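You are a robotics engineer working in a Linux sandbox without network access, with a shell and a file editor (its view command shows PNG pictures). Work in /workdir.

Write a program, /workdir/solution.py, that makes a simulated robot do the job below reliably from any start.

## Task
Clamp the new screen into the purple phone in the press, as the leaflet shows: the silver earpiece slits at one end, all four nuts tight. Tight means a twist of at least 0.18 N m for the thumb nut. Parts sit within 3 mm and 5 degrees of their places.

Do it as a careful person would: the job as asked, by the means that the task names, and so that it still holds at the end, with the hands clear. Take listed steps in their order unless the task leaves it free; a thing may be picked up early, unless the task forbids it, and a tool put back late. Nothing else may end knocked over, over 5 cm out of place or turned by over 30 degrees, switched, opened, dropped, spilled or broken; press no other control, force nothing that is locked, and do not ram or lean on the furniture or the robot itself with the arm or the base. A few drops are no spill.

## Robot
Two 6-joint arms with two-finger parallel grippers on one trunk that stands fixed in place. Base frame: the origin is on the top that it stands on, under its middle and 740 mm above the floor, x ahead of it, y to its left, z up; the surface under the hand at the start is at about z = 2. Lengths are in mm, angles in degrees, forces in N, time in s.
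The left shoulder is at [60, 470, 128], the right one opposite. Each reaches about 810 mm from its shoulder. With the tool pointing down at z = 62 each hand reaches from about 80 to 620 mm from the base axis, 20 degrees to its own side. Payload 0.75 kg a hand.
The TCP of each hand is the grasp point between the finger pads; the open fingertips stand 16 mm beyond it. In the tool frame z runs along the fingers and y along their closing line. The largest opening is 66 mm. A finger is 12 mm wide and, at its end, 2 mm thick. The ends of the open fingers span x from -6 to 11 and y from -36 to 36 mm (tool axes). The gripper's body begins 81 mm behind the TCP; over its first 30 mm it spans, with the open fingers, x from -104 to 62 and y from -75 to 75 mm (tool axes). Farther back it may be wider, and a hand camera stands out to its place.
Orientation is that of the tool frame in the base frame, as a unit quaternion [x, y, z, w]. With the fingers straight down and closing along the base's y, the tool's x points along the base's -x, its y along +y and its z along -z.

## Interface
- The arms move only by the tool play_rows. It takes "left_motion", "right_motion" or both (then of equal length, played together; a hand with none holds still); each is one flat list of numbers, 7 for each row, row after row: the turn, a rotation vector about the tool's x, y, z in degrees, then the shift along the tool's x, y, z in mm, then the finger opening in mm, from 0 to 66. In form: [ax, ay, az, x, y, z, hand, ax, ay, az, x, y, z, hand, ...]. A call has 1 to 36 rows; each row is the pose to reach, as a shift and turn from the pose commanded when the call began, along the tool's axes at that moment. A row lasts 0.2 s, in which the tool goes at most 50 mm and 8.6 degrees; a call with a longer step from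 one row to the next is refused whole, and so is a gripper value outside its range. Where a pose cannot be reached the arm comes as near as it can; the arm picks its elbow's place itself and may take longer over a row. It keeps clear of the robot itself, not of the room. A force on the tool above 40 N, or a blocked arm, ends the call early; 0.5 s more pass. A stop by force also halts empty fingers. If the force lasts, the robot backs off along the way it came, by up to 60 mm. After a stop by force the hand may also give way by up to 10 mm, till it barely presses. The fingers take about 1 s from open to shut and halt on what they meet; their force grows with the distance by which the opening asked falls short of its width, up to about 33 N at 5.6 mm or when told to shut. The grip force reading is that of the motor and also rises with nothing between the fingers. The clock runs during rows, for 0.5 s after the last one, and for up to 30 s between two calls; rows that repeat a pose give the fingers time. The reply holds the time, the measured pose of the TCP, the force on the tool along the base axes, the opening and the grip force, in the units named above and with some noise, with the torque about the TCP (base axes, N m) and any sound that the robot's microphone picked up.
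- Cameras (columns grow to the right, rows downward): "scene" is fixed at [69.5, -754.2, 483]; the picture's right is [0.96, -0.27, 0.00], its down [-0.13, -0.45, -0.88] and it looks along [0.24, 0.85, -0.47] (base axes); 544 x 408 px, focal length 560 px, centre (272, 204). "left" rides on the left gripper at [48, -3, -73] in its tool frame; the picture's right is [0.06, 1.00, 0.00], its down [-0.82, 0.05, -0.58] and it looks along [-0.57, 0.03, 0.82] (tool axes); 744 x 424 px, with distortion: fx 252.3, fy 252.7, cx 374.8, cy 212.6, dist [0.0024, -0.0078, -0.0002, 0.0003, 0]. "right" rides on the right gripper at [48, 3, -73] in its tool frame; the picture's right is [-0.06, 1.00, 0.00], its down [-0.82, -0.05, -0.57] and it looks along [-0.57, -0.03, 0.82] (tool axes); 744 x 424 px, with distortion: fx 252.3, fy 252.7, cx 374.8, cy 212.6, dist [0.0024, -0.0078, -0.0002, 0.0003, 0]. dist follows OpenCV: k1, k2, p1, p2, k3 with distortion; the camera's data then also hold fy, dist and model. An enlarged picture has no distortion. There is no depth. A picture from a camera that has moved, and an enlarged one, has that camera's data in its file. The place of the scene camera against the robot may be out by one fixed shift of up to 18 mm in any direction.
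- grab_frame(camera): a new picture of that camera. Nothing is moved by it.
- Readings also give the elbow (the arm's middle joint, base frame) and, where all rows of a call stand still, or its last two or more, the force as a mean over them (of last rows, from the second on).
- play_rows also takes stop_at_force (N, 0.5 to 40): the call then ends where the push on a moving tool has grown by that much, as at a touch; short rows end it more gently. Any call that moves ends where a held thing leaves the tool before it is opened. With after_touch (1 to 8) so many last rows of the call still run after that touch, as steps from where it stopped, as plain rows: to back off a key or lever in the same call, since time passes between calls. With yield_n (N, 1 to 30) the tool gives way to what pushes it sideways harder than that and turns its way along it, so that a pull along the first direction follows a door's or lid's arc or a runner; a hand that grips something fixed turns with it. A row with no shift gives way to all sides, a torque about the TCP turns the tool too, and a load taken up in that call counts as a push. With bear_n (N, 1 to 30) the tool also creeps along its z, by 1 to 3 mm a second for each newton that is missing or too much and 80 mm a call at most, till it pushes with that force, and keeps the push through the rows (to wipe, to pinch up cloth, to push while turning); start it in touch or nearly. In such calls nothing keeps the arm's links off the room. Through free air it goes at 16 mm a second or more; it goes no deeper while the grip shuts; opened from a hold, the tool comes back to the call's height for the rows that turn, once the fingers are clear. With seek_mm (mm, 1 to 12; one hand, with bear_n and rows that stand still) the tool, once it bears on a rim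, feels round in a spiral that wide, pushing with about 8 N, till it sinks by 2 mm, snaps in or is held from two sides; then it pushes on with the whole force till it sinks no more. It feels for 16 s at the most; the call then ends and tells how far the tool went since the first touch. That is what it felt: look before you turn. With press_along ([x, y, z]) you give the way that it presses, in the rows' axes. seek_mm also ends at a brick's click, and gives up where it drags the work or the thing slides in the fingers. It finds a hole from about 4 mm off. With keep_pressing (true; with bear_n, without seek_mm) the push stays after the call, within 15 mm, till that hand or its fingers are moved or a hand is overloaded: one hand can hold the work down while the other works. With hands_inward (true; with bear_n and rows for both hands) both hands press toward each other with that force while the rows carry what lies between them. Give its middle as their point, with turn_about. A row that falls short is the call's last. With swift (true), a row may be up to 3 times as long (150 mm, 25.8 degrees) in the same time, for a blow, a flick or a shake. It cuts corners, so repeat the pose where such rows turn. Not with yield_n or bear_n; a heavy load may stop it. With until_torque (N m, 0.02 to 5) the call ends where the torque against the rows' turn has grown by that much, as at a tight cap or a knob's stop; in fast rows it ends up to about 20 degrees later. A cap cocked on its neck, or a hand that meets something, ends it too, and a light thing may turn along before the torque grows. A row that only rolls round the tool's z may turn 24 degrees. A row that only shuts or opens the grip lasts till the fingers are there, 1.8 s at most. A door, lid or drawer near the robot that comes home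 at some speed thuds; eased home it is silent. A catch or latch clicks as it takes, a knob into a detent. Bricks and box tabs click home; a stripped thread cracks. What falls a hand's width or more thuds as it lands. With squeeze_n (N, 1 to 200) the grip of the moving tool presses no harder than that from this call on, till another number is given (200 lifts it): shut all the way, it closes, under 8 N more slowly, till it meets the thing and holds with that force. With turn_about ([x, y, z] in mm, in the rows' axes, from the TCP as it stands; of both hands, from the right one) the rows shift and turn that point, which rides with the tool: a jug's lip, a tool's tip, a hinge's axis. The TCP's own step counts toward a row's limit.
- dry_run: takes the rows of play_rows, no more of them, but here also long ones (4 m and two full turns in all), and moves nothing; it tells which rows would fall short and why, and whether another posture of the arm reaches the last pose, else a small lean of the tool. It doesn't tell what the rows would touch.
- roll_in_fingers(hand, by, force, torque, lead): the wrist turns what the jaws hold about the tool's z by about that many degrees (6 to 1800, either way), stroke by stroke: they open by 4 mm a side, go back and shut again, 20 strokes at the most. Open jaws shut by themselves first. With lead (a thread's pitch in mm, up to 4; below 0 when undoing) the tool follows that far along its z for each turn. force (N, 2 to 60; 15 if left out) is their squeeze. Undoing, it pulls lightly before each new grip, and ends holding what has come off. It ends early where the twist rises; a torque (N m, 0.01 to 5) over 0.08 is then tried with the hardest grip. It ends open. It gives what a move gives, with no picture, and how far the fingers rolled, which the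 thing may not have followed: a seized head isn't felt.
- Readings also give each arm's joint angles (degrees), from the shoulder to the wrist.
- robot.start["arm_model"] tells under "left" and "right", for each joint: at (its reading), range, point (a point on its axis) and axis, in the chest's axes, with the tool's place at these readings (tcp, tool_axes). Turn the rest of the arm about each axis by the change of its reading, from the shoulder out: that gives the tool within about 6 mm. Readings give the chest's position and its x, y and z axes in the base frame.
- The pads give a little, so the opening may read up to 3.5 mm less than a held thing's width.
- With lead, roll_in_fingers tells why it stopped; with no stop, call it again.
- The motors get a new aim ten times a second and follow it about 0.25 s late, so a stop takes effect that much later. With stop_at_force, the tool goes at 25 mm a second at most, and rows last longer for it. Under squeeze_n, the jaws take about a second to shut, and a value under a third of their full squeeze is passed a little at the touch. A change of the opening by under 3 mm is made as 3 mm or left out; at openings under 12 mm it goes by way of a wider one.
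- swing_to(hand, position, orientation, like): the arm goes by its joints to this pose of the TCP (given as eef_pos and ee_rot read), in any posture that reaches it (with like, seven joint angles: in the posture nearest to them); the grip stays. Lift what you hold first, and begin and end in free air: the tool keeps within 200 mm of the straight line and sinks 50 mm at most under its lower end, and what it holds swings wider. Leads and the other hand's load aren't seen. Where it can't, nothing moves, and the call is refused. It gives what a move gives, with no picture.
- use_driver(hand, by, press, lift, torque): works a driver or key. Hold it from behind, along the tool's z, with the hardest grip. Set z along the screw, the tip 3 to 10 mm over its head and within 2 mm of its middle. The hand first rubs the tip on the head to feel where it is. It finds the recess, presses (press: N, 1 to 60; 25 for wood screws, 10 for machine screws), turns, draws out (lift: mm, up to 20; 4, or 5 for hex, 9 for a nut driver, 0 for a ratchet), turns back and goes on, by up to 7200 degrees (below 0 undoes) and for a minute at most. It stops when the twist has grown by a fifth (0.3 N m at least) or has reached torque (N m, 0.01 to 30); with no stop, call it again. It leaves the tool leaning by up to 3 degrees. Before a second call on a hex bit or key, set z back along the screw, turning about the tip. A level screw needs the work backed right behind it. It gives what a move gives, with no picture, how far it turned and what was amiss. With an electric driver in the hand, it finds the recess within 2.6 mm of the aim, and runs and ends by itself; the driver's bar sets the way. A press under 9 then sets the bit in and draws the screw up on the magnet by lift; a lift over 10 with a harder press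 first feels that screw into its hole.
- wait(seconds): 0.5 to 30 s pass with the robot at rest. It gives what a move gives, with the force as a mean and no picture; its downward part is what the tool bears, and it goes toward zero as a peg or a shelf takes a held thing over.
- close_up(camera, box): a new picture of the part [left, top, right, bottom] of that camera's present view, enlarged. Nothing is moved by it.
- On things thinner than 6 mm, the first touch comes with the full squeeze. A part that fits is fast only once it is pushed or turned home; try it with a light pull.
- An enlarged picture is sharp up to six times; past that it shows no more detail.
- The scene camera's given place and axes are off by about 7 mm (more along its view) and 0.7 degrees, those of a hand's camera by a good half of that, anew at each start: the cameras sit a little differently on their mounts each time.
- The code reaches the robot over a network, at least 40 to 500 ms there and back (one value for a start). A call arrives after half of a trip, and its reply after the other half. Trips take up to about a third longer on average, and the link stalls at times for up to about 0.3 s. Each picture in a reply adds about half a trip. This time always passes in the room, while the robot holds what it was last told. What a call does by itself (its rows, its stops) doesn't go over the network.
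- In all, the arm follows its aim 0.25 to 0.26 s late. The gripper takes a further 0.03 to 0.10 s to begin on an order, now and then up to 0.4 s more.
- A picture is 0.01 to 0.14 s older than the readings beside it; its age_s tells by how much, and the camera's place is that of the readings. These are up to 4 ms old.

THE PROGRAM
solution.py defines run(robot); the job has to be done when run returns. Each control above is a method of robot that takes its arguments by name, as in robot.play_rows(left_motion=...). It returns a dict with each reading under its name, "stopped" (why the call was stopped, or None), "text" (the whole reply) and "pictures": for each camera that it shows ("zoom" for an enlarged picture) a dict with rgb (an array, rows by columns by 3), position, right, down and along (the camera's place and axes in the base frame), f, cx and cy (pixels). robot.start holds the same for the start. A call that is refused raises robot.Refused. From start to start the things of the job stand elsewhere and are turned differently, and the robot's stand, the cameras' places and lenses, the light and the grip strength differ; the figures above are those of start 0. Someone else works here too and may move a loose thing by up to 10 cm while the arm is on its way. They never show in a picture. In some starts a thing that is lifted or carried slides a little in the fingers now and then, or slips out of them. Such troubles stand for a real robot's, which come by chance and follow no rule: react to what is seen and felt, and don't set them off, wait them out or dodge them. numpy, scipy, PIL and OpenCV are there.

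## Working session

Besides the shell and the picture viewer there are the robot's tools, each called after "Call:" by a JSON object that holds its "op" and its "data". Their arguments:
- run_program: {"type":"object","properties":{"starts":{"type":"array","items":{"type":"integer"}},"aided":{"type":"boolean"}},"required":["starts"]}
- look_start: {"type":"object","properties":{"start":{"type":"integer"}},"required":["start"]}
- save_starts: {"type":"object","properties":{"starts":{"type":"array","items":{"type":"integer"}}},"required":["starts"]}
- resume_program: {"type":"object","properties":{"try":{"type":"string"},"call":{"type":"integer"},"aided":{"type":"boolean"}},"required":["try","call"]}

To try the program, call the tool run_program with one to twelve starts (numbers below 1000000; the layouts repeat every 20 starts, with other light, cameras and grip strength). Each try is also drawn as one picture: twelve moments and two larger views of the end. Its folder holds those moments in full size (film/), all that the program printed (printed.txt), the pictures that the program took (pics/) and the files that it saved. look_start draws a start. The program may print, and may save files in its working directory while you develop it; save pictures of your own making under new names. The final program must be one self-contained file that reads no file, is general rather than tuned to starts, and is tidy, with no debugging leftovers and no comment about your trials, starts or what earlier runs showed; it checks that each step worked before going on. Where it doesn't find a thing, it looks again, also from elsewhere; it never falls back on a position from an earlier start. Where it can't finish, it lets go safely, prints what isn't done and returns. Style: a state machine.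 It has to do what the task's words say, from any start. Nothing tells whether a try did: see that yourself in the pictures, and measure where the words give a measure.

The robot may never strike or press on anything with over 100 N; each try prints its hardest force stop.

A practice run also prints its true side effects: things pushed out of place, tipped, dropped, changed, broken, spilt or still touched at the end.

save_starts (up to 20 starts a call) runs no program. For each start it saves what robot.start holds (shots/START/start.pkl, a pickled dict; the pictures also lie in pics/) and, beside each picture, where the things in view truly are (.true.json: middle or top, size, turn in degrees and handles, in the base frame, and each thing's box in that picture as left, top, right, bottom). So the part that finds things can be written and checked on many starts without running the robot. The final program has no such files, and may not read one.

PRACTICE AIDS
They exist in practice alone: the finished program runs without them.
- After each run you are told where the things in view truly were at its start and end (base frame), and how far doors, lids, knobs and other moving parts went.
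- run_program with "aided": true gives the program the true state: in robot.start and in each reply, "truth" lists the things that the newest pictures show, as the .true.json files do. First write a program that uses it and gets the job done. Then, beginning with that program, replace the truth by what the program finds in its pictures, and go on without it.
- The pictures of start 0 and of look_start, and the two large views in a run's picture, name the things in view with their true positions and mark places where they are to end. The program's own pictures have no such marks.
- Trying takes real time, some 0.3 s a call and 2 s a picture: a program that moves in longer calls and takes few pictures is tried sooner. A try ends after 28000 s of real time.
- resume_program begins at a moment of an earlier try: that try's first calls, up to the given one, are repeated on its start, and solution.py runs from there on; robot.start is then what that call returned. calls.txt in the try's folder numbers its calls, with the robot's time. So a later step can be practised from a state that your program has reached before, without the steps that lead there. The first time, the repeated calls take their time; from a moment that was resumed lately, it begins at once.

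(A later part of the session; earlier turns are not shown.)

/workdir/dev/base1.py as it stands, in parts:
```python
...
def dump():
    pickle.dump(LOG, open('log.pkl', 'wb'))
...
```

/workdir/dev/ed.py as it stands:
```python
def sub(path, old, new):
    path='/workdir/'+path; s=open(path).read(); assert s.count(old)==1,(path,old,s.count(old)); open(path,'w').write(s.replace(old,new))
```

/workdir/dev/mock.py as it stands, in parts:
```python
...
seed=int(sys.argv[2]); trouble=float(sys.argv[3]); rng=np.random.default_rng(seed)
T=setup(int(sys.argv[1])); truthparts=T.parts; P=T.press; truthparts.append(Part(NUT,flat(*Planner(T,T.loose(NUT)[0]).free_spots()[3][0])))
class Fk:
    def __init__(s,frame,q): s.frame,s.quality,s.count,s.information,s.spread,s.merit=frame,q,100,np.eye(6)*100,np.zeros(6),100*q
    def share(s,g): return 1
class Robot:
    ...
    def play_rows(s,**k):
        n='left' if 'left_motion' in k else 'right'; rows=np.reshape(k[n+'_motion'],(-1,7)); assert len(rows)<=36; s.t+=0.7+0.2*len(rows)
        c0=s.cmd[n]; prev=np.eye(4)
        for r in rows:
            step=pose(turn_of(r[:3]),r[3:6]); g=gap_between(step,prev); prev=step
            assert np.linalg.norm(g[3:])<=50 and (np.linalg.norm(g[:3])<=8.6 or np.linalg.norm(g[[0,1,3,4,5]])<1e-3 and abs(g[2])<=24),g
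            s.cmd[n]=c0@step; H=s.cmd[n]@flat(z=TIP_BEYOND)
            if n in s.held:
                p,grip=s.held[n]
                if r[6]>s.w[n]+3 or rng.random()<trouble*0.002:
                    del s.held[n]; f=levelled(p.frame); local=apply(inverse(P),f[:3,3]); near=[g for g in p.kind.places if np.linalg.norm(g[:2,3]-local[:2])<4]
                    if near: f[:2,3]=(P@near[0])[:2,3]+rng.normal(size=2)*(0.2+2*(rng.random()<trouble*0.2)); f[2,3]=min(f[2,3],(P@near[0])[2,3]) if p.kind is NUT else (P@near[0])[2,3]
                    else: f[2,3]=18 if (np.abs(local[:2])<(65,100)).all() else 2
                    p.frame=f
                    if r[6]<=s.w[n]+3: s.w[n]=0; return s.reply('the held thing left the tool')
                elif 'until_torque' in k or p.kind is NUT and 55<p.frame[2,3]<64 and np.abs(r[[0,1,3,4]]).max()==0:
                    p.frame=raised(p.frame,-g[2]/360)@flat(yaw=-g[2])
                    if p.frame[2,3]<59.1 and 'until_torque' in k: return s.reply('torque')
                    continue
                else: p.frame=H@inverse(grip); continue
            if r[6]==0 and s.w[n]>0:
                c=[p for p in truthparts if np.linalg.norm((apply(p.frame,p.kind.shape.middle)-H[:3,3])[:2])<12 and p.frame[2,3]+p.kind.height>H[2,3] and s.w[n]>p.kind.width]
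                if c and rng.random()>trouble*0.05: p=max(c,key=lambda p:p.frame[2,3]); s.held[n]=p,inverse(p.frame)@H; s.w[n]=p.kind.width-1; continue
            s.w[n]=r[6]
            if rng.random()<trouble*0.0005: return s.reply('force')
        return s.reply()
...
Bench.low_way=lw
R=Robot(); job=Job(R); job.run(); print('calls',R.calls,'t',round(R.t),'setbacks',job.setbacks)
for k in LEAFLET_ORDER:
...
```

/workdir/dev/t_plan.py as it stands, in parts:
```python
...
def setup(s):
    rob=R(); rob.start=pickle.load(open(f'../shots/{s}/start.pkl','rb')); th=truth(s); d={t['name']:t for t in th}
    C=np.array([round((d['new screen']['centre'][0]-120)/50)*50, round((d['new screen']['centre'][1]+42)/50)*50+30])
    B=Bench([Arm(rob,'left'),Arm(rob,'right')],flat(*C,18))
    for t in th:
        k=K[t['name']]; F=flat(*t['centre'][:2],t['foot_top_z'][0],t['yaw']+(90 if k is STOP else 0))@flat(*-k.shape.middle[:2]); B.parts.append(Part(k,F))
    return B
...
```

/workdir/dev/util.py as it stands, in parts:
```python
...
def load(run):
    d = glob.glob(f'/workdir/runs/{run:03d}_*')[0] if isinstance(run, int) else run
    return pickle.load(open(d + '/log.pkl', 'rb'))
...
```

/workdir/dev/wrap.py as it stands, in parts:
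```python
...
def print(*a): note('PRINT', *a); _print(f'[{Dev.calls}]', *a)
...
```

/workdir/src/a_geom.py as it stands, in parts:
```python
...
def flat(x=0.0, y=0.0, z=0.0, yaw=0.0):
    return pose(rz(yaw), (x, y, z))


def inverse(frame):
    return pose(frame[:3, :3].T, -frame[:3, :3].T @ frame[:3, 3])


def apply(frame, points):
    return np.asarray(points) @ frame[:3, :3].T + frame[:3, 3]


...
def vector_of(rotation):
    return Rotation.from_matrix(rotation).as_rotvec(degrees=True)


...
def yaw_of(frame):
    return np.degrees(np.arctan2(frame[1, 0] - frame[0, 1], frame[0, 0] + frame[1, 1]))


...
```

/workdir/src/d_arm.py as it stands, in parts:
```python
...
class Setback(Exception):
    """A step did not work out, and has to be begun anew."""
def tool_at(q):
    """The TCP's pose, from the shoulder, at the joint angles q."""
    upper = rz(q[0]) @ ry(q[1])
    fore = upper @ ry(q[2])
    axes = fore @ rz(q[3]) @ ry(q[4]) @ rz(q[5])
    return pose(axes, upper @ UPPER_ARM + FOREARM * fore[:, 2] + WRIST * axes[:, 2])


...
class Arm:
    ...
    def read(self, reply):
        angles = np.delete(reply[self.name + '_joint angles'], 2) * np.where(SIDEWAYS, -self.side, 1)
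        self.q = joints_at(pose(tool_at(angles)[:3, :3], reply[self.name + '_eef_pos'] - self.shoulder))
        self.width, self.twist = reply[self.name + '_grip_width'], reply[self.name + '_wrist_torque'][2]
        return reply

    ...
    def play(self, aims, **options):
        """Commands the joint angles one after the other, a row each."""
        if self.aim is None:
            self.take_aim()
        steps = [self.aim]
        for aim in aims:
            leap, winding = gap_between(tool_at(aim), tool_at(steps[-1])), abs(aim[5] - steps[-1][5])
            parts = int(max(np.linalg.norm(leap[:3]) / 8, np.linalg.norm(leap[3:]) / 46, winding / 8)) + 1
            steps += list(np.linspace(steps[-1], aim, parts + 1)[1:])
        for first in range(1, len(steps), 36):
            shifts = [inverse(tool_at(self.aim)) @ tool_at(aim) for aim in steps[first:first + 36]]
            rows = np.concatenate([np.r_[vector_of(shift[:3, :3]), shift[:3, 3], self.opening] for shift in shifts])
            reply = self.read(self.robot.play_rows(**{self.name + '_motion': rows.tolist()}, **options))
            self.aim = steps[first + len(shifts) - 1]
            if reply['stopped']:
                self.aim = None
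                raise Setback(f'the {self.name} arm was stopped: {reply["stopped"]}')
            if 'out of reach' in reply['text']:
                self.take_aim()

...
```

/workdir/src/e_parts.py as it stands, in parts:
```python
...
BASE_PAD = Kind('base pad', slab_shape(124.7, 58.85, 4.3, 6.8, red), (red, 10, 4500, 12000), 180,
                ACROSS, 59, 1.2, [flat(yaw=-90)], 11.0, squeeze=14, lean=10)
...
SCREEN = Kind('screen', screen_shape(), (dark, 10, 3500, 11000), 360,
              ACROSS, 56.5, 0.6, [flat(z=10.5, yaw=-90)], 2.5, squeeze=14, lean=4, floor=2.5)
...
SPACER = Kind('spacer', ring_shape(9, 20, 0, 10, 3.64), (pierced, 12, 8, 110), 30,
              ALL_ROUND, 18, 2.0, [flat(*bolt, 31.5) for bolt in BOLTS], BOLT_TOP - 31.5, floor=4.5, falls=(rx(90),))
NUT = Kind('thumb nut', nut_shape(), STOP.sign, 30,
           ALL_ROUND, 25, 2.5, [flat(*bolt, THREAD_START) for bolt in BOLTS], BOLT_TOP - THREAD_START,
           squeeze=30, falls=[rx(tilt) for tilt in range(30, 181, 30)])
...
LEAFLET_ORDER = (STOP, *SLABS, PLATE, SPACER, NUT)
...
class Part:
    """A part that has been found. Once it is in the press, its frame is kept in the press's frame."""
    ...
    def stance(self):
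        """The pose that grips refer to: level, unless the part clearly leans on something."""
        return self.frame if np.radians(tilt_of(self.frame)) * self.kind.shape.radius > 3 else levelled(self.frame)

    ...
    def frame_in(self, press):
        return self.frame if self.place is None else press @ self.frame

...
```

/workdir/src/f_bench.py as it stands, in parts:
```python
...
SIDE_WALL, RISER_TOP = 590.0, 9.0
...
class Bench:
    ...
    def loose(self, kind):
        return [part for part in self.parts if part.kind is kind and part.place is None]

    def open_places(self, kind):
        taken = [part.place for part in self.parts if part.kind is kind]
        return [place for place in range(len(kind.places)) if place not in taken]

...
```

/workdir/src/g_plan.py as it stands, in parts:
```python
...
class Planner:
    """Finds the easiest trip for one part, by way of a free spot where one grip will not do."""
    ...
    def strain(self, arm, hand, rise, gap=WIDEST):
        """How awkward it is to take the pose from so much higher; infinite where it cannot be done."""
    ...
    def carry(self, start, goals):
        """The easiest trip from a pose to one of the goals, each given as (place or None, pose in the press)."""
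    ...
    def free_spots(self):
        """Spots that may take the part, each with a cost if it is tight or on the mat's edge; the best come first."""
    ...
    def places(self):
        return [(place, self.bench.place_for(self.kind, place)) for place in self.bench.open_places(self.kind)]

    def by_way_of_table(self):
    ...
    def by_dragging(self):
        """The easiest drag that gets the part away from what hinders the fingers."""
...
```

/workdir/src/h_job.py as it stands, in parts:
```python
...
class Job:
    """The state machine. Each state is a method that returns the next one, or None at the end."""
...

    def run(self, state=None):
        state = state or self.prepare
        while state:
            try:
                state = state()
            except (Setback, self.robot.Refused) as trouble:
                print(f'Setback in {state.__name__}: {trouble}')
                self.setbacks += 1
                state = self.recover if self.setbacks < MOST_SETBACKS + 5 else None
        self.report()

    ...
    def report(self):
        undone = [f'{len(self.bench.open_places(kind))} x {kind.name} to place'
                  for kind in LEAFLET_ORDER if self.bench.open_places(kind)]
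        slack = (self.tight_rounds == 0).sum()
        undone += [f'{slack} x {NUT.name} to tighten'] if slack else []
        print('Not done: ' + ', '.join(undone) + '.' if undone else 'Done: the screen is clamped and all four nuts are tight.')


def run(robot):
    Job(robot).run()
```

```bash
cd /workdir/dev; cat >> mock.py <<'E'
if any(job.bench.open_places(k) for k in LEAFLET_ORDER):
    pickle.dump(dict(press=job.bench.press,origin=job.bench.origin,risers=job.bench.risers,mishaps=job.bench.mishaps,parts=[(p.kind.name,p.frame,p.place) for p in job.bench.parts],layout=int(sys.argv[1])),open(f'../tmp/stuck_{sys.argv[1]}_{seed}.pkl','wb'))
E
cat > t_stuck.py <<'E'
from t_plan import *
def stuck(name):
    d=pickle.load(open(f'../tmp/stuck_{name}.pkl','rb')); B=setup(d['layout']); B.press,B.origin,B.risers,B.mishaps=d['press'],d['origin'],d['risers'],d['mishaps']; B.parts=[]
    for n,f,pl in d['parts']:
        p=Part(next(k for k in LEAFLET_ORDER if k.name==n),f); p.place=pl; B.parts.append(p)
    return B
if __name__=='__main__':
  for name in sys.argv[1:]:
    B=stuck(name); k=next(k for k in LEAFLET_ORDER if B.open_places(k))
    for p in B.loose(k):
        P=Planner(B,p); t=time.time()
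        print(name,k.name,'rel',(inverse(B.press)@p.frame)[:3,3].round(),'yaw',round(yaw_of(p.frame)),'takeable',sum(np.isfinite(P.strain(a,p.stance@g,15)) for a in B.arms for g,_ in k.grips),'direct',P.carry(p.stance,P.places()).cost,'spots',len(P.free_spots()),'table',P.by_way_of_table().cost,'drag',P.by_dragging().cost,round(time.time()-t))
        print('   near',[(q.kind.name,(q.frame_in(B.press)[:3,3]-p.frame[:3,3]).round()) for q in B.parts if q is not p and np.linalg.norm((q.frame_in(B.press)[:2,3]-p.frame[:2,3]))<q.kind.shape.radius+25])
E
(for a in "0 0 0.5" "1 1 0.5" "4 4 1"; do timeout 150 python3 mock.py $a >/dev/null 2>&1; done & for a in "4 24 0.5" "3 3 1" "2 2 0.5"; do timeout 150 python3 mock.py $a >/dev/null 2>&1; done; wait); timeout 200 python3 t_stuck.py $(ls ../tmp/stuck_* | sed 's/.*stuck_//;s/.pkl//') | cut -c1-330
```

```text
0_0 corner stop rel [116. -14. -16.] yaw -117 takeable 0 direct inf spots 166 table inf drag inf 3
   near [('screen', array([  3., -48.,   7.]))]
1_1 thumb nut rel [-120.    0.  -18.] yaw 0 takeable 0 direct inf spots 278 table inf drag inf 42
   near []
2_2 spacer rel [ 10. 104. -16.] yaw 3 takeable 0 direct inf spots 328 table inf drag inf 7
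   near [('corner stop', array([ 28., -33.,  16.])), ('pressure plate', array([ -11., -104.,   36.]))]
3_3 thumb nut rel [125. -88. -16.] yaw 15 takeable 0 direct inf spots 339 table inf drag inf 3
   near []
4_24 thumb nut rel [ 46. -32.   0.] yaw 9 takeable 0 direct inf spots 272 table inf drag inf 2
   near [('phone', array([-46.,  32.,   5.])), ('spacer', array([-0.,  0., 32.])), ('base pad', array([-47.,  32.,   0.])), ('screen', array([-46.,  32.,  10.])), ('top pad', array([-46.,  32.,  14.])), ('pressure plate', array([-46.,  32.,  20.])), ('corner stop', array([ -8., -39.,   0.]))]
4_4 spacer rel [62. 16.  0.] yaw -5 takeable 0 direct inf spots 254 table inf drag inf 7
   near [('phone', array([-62., -16.,   5.])), ('spacer', array([-16.,  16.,  32.])), ('base pad', array([-62., -16.,   0.])), ('screen', array([-62., -16.,  10.])), ('top pad', array([-62., -16.,  14.])), ('pressure plate', array([-62., -16.,  20.]))]
```

```bash
cd /workdir/dev; rm -f ../tmp/stuck_*; python3 - <<'E'
from ed import sub
s=open('mock.py').read()
s=s.replace("                    else: f[2,3]=18 if (np.abs(local[:2])<(65,100)).all() else 2\n","""                    elif r[6]>s.w[n]+3: f[2,3]=2
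                    else:
                        PL=Planner(T,p); f[:3,3]=min((sp for sp,ex in PL.free_spots() if ex==0 and sp[0]>110),key=lambda sp:np.linalg.norm(sp-f[:3,3]))
""")
s=s.replace("class Fk:","for p in truthparts:\n    if p.kind in (BASE_PAD,SCREEN): T.risers.append(apply(flat(*p.frame[:2,3],RISER_TOP,yaw_of(p.frame)),[(x,y,0) for x in range(-60,61,6) for y in range(-24,25,6)]))\nclass Fk:")
s=s.replace("R=Robot(); job=Job(R)","""_p=print
def pr(*a):
    if sys.exc_info()[0] not in (None,Setback): _p('EXC',traceback.format_exc()[-500:].replace('\\n','|'))
    _p(*a)
lib.print=pr
R=Robot(); job=Job(R)""")
open('mock.py','w').write(s)
sub('src/h_job.py',"""            except (Setback, self.robot.Refused) as trouble:
""","""            except Exception as trouble:
""")
sub('src/h_job.py',"""    def run(self, state=None):
        state = state or self.prepare
""","""    def run(self, state=None):
        \"\"\"Steps through the states. Whatever goes wrong in one, the hand is first got clear.\"\"\"
        state = state or self.prepare
""")
E
cat > mm.sh <<'E'
#!/bin/bash
for i in $(seq $1 $2); do L=$((i % 20)); T=$(python3 -c "print([0.5,1,1.3][$i%3])"); echo "$L $i $T: $(timeout 300 python3 mock.py $L $i $T 2>&1 | grep -v -E '^(Setback|The |Looking)' | sort -u | tail -4 | cut -c1-600 | tr '\n' '~')"; done
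E
(timeout 560 ./mm.sh 0 19 > ../tmp/m1.txt & timeout 560 ./mm.sh 30 49 > ../tmp/m2.txt; wait); pkill -f mock.py; cat ../tmp/m1.txt ../tmp/m2.txt | sed 's/Done: the screen is clamped and all four nuts are tight./OK/' | cut -c1-520
```

```text
0 0 0.5: Not done: 1 x thumb nut to place.~calls 525 t 1067 setbacks 6~thumb nut known [(array([-46.,  32.,  41.]), 1), (array([-46., -32.,  41.]), 2), (array([ 46., -32.,  41.]), 3), (array([300.,  60.,   2.]), None)] true [array([300.,  60.,   2.]), array([204.,  62.,  59.]), array([204.,  -2.,  59.]), array([296.,  -2.,  59.])] [250.  30.   0.]~
1 1 1: Not done: 1 x thumb nut to place, 4 x thumb nut to tighten.~calls 319 t 730 setbacks 8~thumb nut known [(array([-46.,  32.,  47.]), 1), (array([-46., -32.,  47.]), 2), (array([ 47., -32.,  47.]), 3), (array([80., 30.,  0.]), None)] true [array([154.,  62.,  63.]), array([154.,  -2.,  63.]), array([247.,  -2.,  63.]), array([80., 30.,  0.])] [200.  30.   0.]~
2 2 1.3: Not done: 1 x spacer to place, 4 x thumb nut to place, 4 x thumb nut to tighten.~calls 400 t 1243 setbacks 7~spacer known [(array([46., 32., 32.]), 0), (array([-46.,  32.,  32.]), 1), (array([-46., -32.,  32.]), 2)] true [array([296.,  62.,  50.]), array([204.,  -2.,  50.]), array([204.,  62.,  50.])] [250.  30.   0.]~
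3 3 0.5: OK~calls 656 t 1298 setbacks 6~
4 4 1: Not done: 1 x thumb nut to place.~calls 658 t 1347 setbacks 20~thumb nut known [(array([-46., -32.,  41.]), 2), (array([ 46., -32.,  41.]), 3), (array([46., 32., 41.]), 0), (array([159., 113.,   2.]), None)] true [array([159., 113.,   2.]), array([247., 110.,  59.]), array([154.,  48.,  59.]), array([248.,  49.,  59.])] [200.  80.   0.]~
5 5 1.3: Not done: 1 x thumb nut to place, 4 x thumb nut to tighten.~calls 498 t 1109 setbacks 15~thumb nut known [(array([-46.,  32.,  42.]), 1), (array([ 46., -32.,  42.]), 3), (array([46., 32., 41.]), 0), (array([200.,  -6.,   2.]), None)] true [array([204.,  62.,  59.]), array([296.,  -2.,  59.]), array([200.,  -6.,   2.]), array([298.,  63.,  59.])] [250.  30.   0.]~
6 6 0.5: 
7 7 1: Not done: 1 x thumb nut to place, 4 x thumb nut to tighten.~calls 419 t 938 setbacks 16~thumb nut known [(array([-46.,  32.,  47.]), 1), (array([46., 32., 42.]), 0), (array([ 46., -32.,  47.]), 3), (array([147.,  97.,   2.]), None)] true [array([154., 162.,  63.]), array([249., 160.,  60.]), array([147.,  97.,   2.]), array([246.,  98.,  63.])] [200. 130.   0.]~
10 30 0.5: Not done: 1 x thumb nut to place, 4 x thumb nut to tighten.~calls 360 t 845 setbacks 3~thumb nut known [(array([-46.,  32.,  43.]), 1), (array([-46., -32.,  43.]), 2), (array([46., 32., 42.]), 0), (array([249.,  51.,   2.]), None)] true [array([154., 120.,  60.]), array([249.,  51.,   2.]), array([154.,  48.,  60.]), array([246., 112.,  60.])] [200.  80.   0.]~
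11 31 1: EXC tion': rows.tolist()}, **options))|                      ~~~~~~~~~~~~~~~~~~~~^^^^^^^^^^^^^^^^^^^^^^^^^^^^^^^^^^^^^^^^^^^^^^^^^^^^^|  File "/workdir/dev/mock.py", line 27, in play_rows|    assert np.linalg.norm(g[3:])<=50 and (np.linalg.norm(g[:3])<=8.6 or np.linalg.norm(g[[0,1,3,4,5]])<1e-3 and abs(g[2])<=24),g|           ^^^^^^^^^^^^^^^^^^^^^^^^^^^^^^^^^^^^^^^^^^^^^^^^^^^^^^^^^^^^^^^^^^^^^^^^^^^^^^^^^^^^^^^^^^^^^^^^^^^^^^^^^^^^^^^^^^^|AssertionError: [ -1.67  -0.25   4.83 -59.32  -4.71 -39.89]|~Not do
12 32 1.3: Not done: 1 x thumb nut to place, 4 x thumb nut to tighten.~calls 356 t 808 setbacks 12~thumb nut known [(array([-46., -32.,  47.]), 2), (array([ 46., -33.,  47.]), 3), (array([80., 30.,  0.]), None), (array([-46.,  32.,  47.]), 1)] true [array([154.,  62.,  63.]), array([154.,  -2.,  63.]), array([246.,  -3.,  63.]), array([80., 30.,  0.])] [200.  30.   0.]~
13 33 0.5: Not done: 1 x thumb nut to place, 4 x thumb nut to tighten.~calls 300 t 706 setbacks 6~thumb nut known [(array([-46.,  32.,  47.]), 1), (array([-46., -32.,  47.]), 2), (array([ 46., -32.,  47.]), 3), (array([80., 30.,  0.]), None)] true [array([154.,  62.,  63.]), array([154.,  -2.,  63.]), array([246.,  -2.,  63.]), array([80., 30.,  0.])] [200.  30.   0.]~
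14 34 1: Not done: 1 x thumb nut to place, 4 x thumb nut to tighten.~calls 424 t 966 setbacks 19~thumb nut known [(array([-45., -30.,  47.]), 2), (array([-46.,  32.,  47.]), 1), (array([ 46., -32.,  47.]), 3), (array([294., 166.,   2.]), None)] true [array([205., 100.,  63.]), array([294., 166.,   2.]), array([204., 162.,  63.]), array([296.,  98.,  63.])] [250. 130.   0.]~
15 35 1.3: Not done: 1 x thumb nut to place, 4 x thumb nut to tighten.~calls 470 t 1048 setbacks 16~thumb nut known [(array([-46.,  32.,  43.]), 1), (array([-46., -31.,  43.]), 2), (array([46., 32., 42.]), 0), (array([245.,  44.,   2.]), None)] true [array([246., 112.,  60.]), array([155., 107.,   2.]), array([158.,  45.,  60.]), array([245.,  44.,   2.])] [200.  80.   0.]~
16 36 0.5: OK~calls 617 t 1251 setbacks 8~
17 37 1: Not done: 1 x thumb nut to place, 4 x thumb nut to tighten.~calls 376 t 884 setbacks 9~thumb nut known [(array([46., 32., 42.]), 0), (array([-47.,  31.,  43.]), 1), (array([-46., -32.,  42.]), 2), (array([342.,  47.,   2.]), None)] true [array([346., 112.,  60.]), array([254., 112.,  61.]), array([254.,  48.,  60.]), array([342.,  47.,   2.])] [300.  80.   0.]~
18 38 1.3: Not done: 1 x thumb nut to place, 4 x thumb nut to tighten.~calls 441 t 970 setbacks 9~thumb nut known [(array([46., 32., 42.]), 0), (array([-46.,  32.,  42.]), 1), (array([-46., -32.,  42.]), 2), (array([300.,  98.,   2.]), None)] true [array([294., 162.,  59.]), array([205., 165.,  59.]), array([204.,  98.,  59.]), array([300.,  98.,   2.])] [250. 130.   0.]~
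19 39 0.5: Not done: 1 x thumb nut to place, 4 x thumb nut to tighten.~calls 291 t 676 setbacks 4~thumb nut known [(array([-46.,  32.,  47.]), 1), (array([-46., -32.,  47.]), 2), (array([ 46., -32.,  47.]), 3), (array([80., 30.,  0.]), None)] true [array([154.,  62.,  63.]), array([154.,  -2.,  63.]), array([246.,  -2.,  63.]), array([80., 30.,  0.])] [200.  30.   0.]~
0 40 1: OK~calls 541 t 1109 setbacks 7~
1 41 1.3: Not done: 1 x thumb nut to place, 4 x thumb nut to tighten.~calls 359 t 807 setbacks 14~thumb nut known [(array([-48.,  32.,  47.]), 1), (array([ 46., -32.,  47.]), 3), (array([80., 30.,  0.]), None), (array([-46., -32.,  47.]), 2)] true [array([152.,  62.,  63.]), array([246.,  -2.,  63.]), array([154.,  -2.,  65.]), array([80., 30.,  0.])] [200.  30.   0.]~
2 42 0.5: Not done: 1 x spacer to place, 4 x thumb nut to place, 4 x thumb nut to tighten.~calls 357 t 1140 setbacks 2~spacer known [(array([-46.,  32.,  32.]), 1), (array([46., 32., 32.]), 0), (array([-46., -32.,  32.]), 2)] true [array([204.,  62.,  50.]), array([296.,  62.,  50.]), array([204.,  -2.,  50.])] [250.  30.   0.]~
3 43 1: Not done: 1 x thumb nut to place, 4 x thumb nut to tighten.~calls 420 t 957 setbacks 11~thumb nut known [(array([ 46., -32.,  47.]), 3), (array([-46., -32.,  42.]), 2), (array([46., 32., 42.]), 0), (array([205., 167.,   2.]), None)] true [array([296.,  98.,  63.]), array([205., 167.,   2.]), array([204.,  98.,  60.]), array([296., 162.,  60.])] [250. 130.   0.]~
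4 44 1.3: Not done: 1 x thumb nut to place, 4 x thumb nut to tighten.~calls 426 t 998 setbacks 17~thumb nut known [(array([-46.,  32.,  47.]), 1), (array([ 46., -32.,  47.]), 3), (array([46., 32., 42.]), 0), (array([152.,  44.,   2.]), None)] true [array([154., 112.,  63.]), array([246.,  48.,  63.]), array([152.,  44.,   2.]), array([248., 107.,   2.])] [200.  80.   0.]~
```

```bash
cd /workdir/dev; python3 - <<'E'
s=open('mock.py').read()
s=s.replace("traceback.format_exc()[-500:].replace('\\n','|')","' '.join(f'{f.name}:{f.lineno}' for f in traceback.extract_tb(sys.exc_info()[2])),repr(sys.exc_info()[1])")
open('mock.py','w').write(s)
E
timeout 300 python3 mock.py 11 31 1 2>&1 | cut -c1-200 | awk '!s[$0]++' | head -30
```

```text
Setback in survey: the right arm was stopped: force
The corner stop does not sit well.
Looking for the corner stop again.
The screen does not sit well.
Looking for the top pad again.
EXC run:36 bring:241 travel:119 follow:150 play:136 play_rows:36 ValueError('min() iterable argument is empty')
Setback in bring: min() iterable argument is empty
Looking for the pressure plate again.
EXC run:36 approach:161 travel:119 follow:150 play:136 play_rows:27 AssertionError(array([ -1.53,  -0.25,   4.65, -50.24,  -5.  , -32.28]))
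Setback in approach: [ -1.53  -0.25   4.65 -50.24  -5.   -32.28]
EXC run:36 recover:476 set_fingers:239 play:136 play_rows:27 AssertionError(array([ -1.67,  -0.25,   4.83, -59.32,  -4.71, -39.89]))
Setback in recover: [ -1.67  -0.25   4.83 -59.32  -4.71 -39.89]
Not done: 1 x pressure plate to place, 4 x spacer to place, 4 x thumb nut to place, 4 x thumb nut to tighten.
calls 215 t 558 setbacks 45
pressure plate known [(array([235., -95.,  50.]), None)] true [array([235., -93.,  50.])] [250. 130.   0.]
```

```bash
cd /workdir/dev; python3 - <<'E'
from ed import sub
sub('src/d_arm.py',"""            shifts = [inverse(tool_at(self.aim)) @ tool_at(aim) for aim in steps[first:first + 36]]
            rows = np.concatenate([np.r_[vector_of(shift[:3, :3]), shift[:3, 3], self.opening] for shift in shifts])
            reply = self.read(self.robot.play_rows(**{self.name + '_motion': rows.tolist()}, **options))
            self.aim = steps[first + len(shifts) - 1]
            if reply['stopped']:
                self.aim = None
                raise Setback(f'the {self.name} arm was stopped: {reply["stopped"]}')
""","""            shifts = [inverse(tool_at(self.aim)) @ tool_at(aim) for aim in steps[first:first + 36]]
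            rows = np.concatenate([np.r_[vector_of(shift[:3, :3]), shift[:3, 3], self.opening] for shift in shifts])
            self.aim = None
            reply = self.read(self.robot.play_rows(**{self.name + '_motion': rows.tolist()}, **options))
            if reply['stopped']:
                raise Setback(f'the {self.name} arm was stopped: {reply["stopped"]}')
            self.aim = steps[first + len(shifts) - 1]
""")
s=open('mock.py').read()
s=s.replace("truthparts.append(Part(NUT,flat(*Planner(T,T.loose(NUT)[0]).free_spots()[3][0])))","[truthparts.append(Part(k,flat(*next(sp for sp,ex in Planner(T,T.loose(k)[0]).free_spots() if sp[0]>130 and sp[2]>1)))) for k in (NUT,SPACER) if len(T.loose(k))<4]")
s=s.replace("rng.normal(size=2)*(0.2+2*(rng.random()<trouble*0.2))","rng.normal(size=2)*(0.2+2*(rng.random()<trouble*0.2)*(p.kind not in (NUT,SPACER)))")
s=s.replace("min((sp for sp,ex in PL.free_spots() if ex==0 and sp[0]>110),key=lambda sp:np.linalg.norm(sp-f[:3,3]))","min(((sp,ex) for sp,ex in PL.free_spots() if sp[0]>110),key=lambda e:np.linalg.norm(e[0]-f[:3,3])+60*e[1])[0]")
open('mock.py','w').write(s)
E
timeout 200 python3 mock.py 0 0 0.5 2>&1 | tail -2 | cut -c1-200; cd ..; cp -r src src_bak_053; python3 build.py; cd dev; nohup nice -n 19 ./mm.sh 50 89 > ../tmp/m3.txt 2>&1 &
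```

```text
Done: the screen is clamped and all four nuts are tight.
calls 541 t 1080 setbacks 5
2052 lines
```

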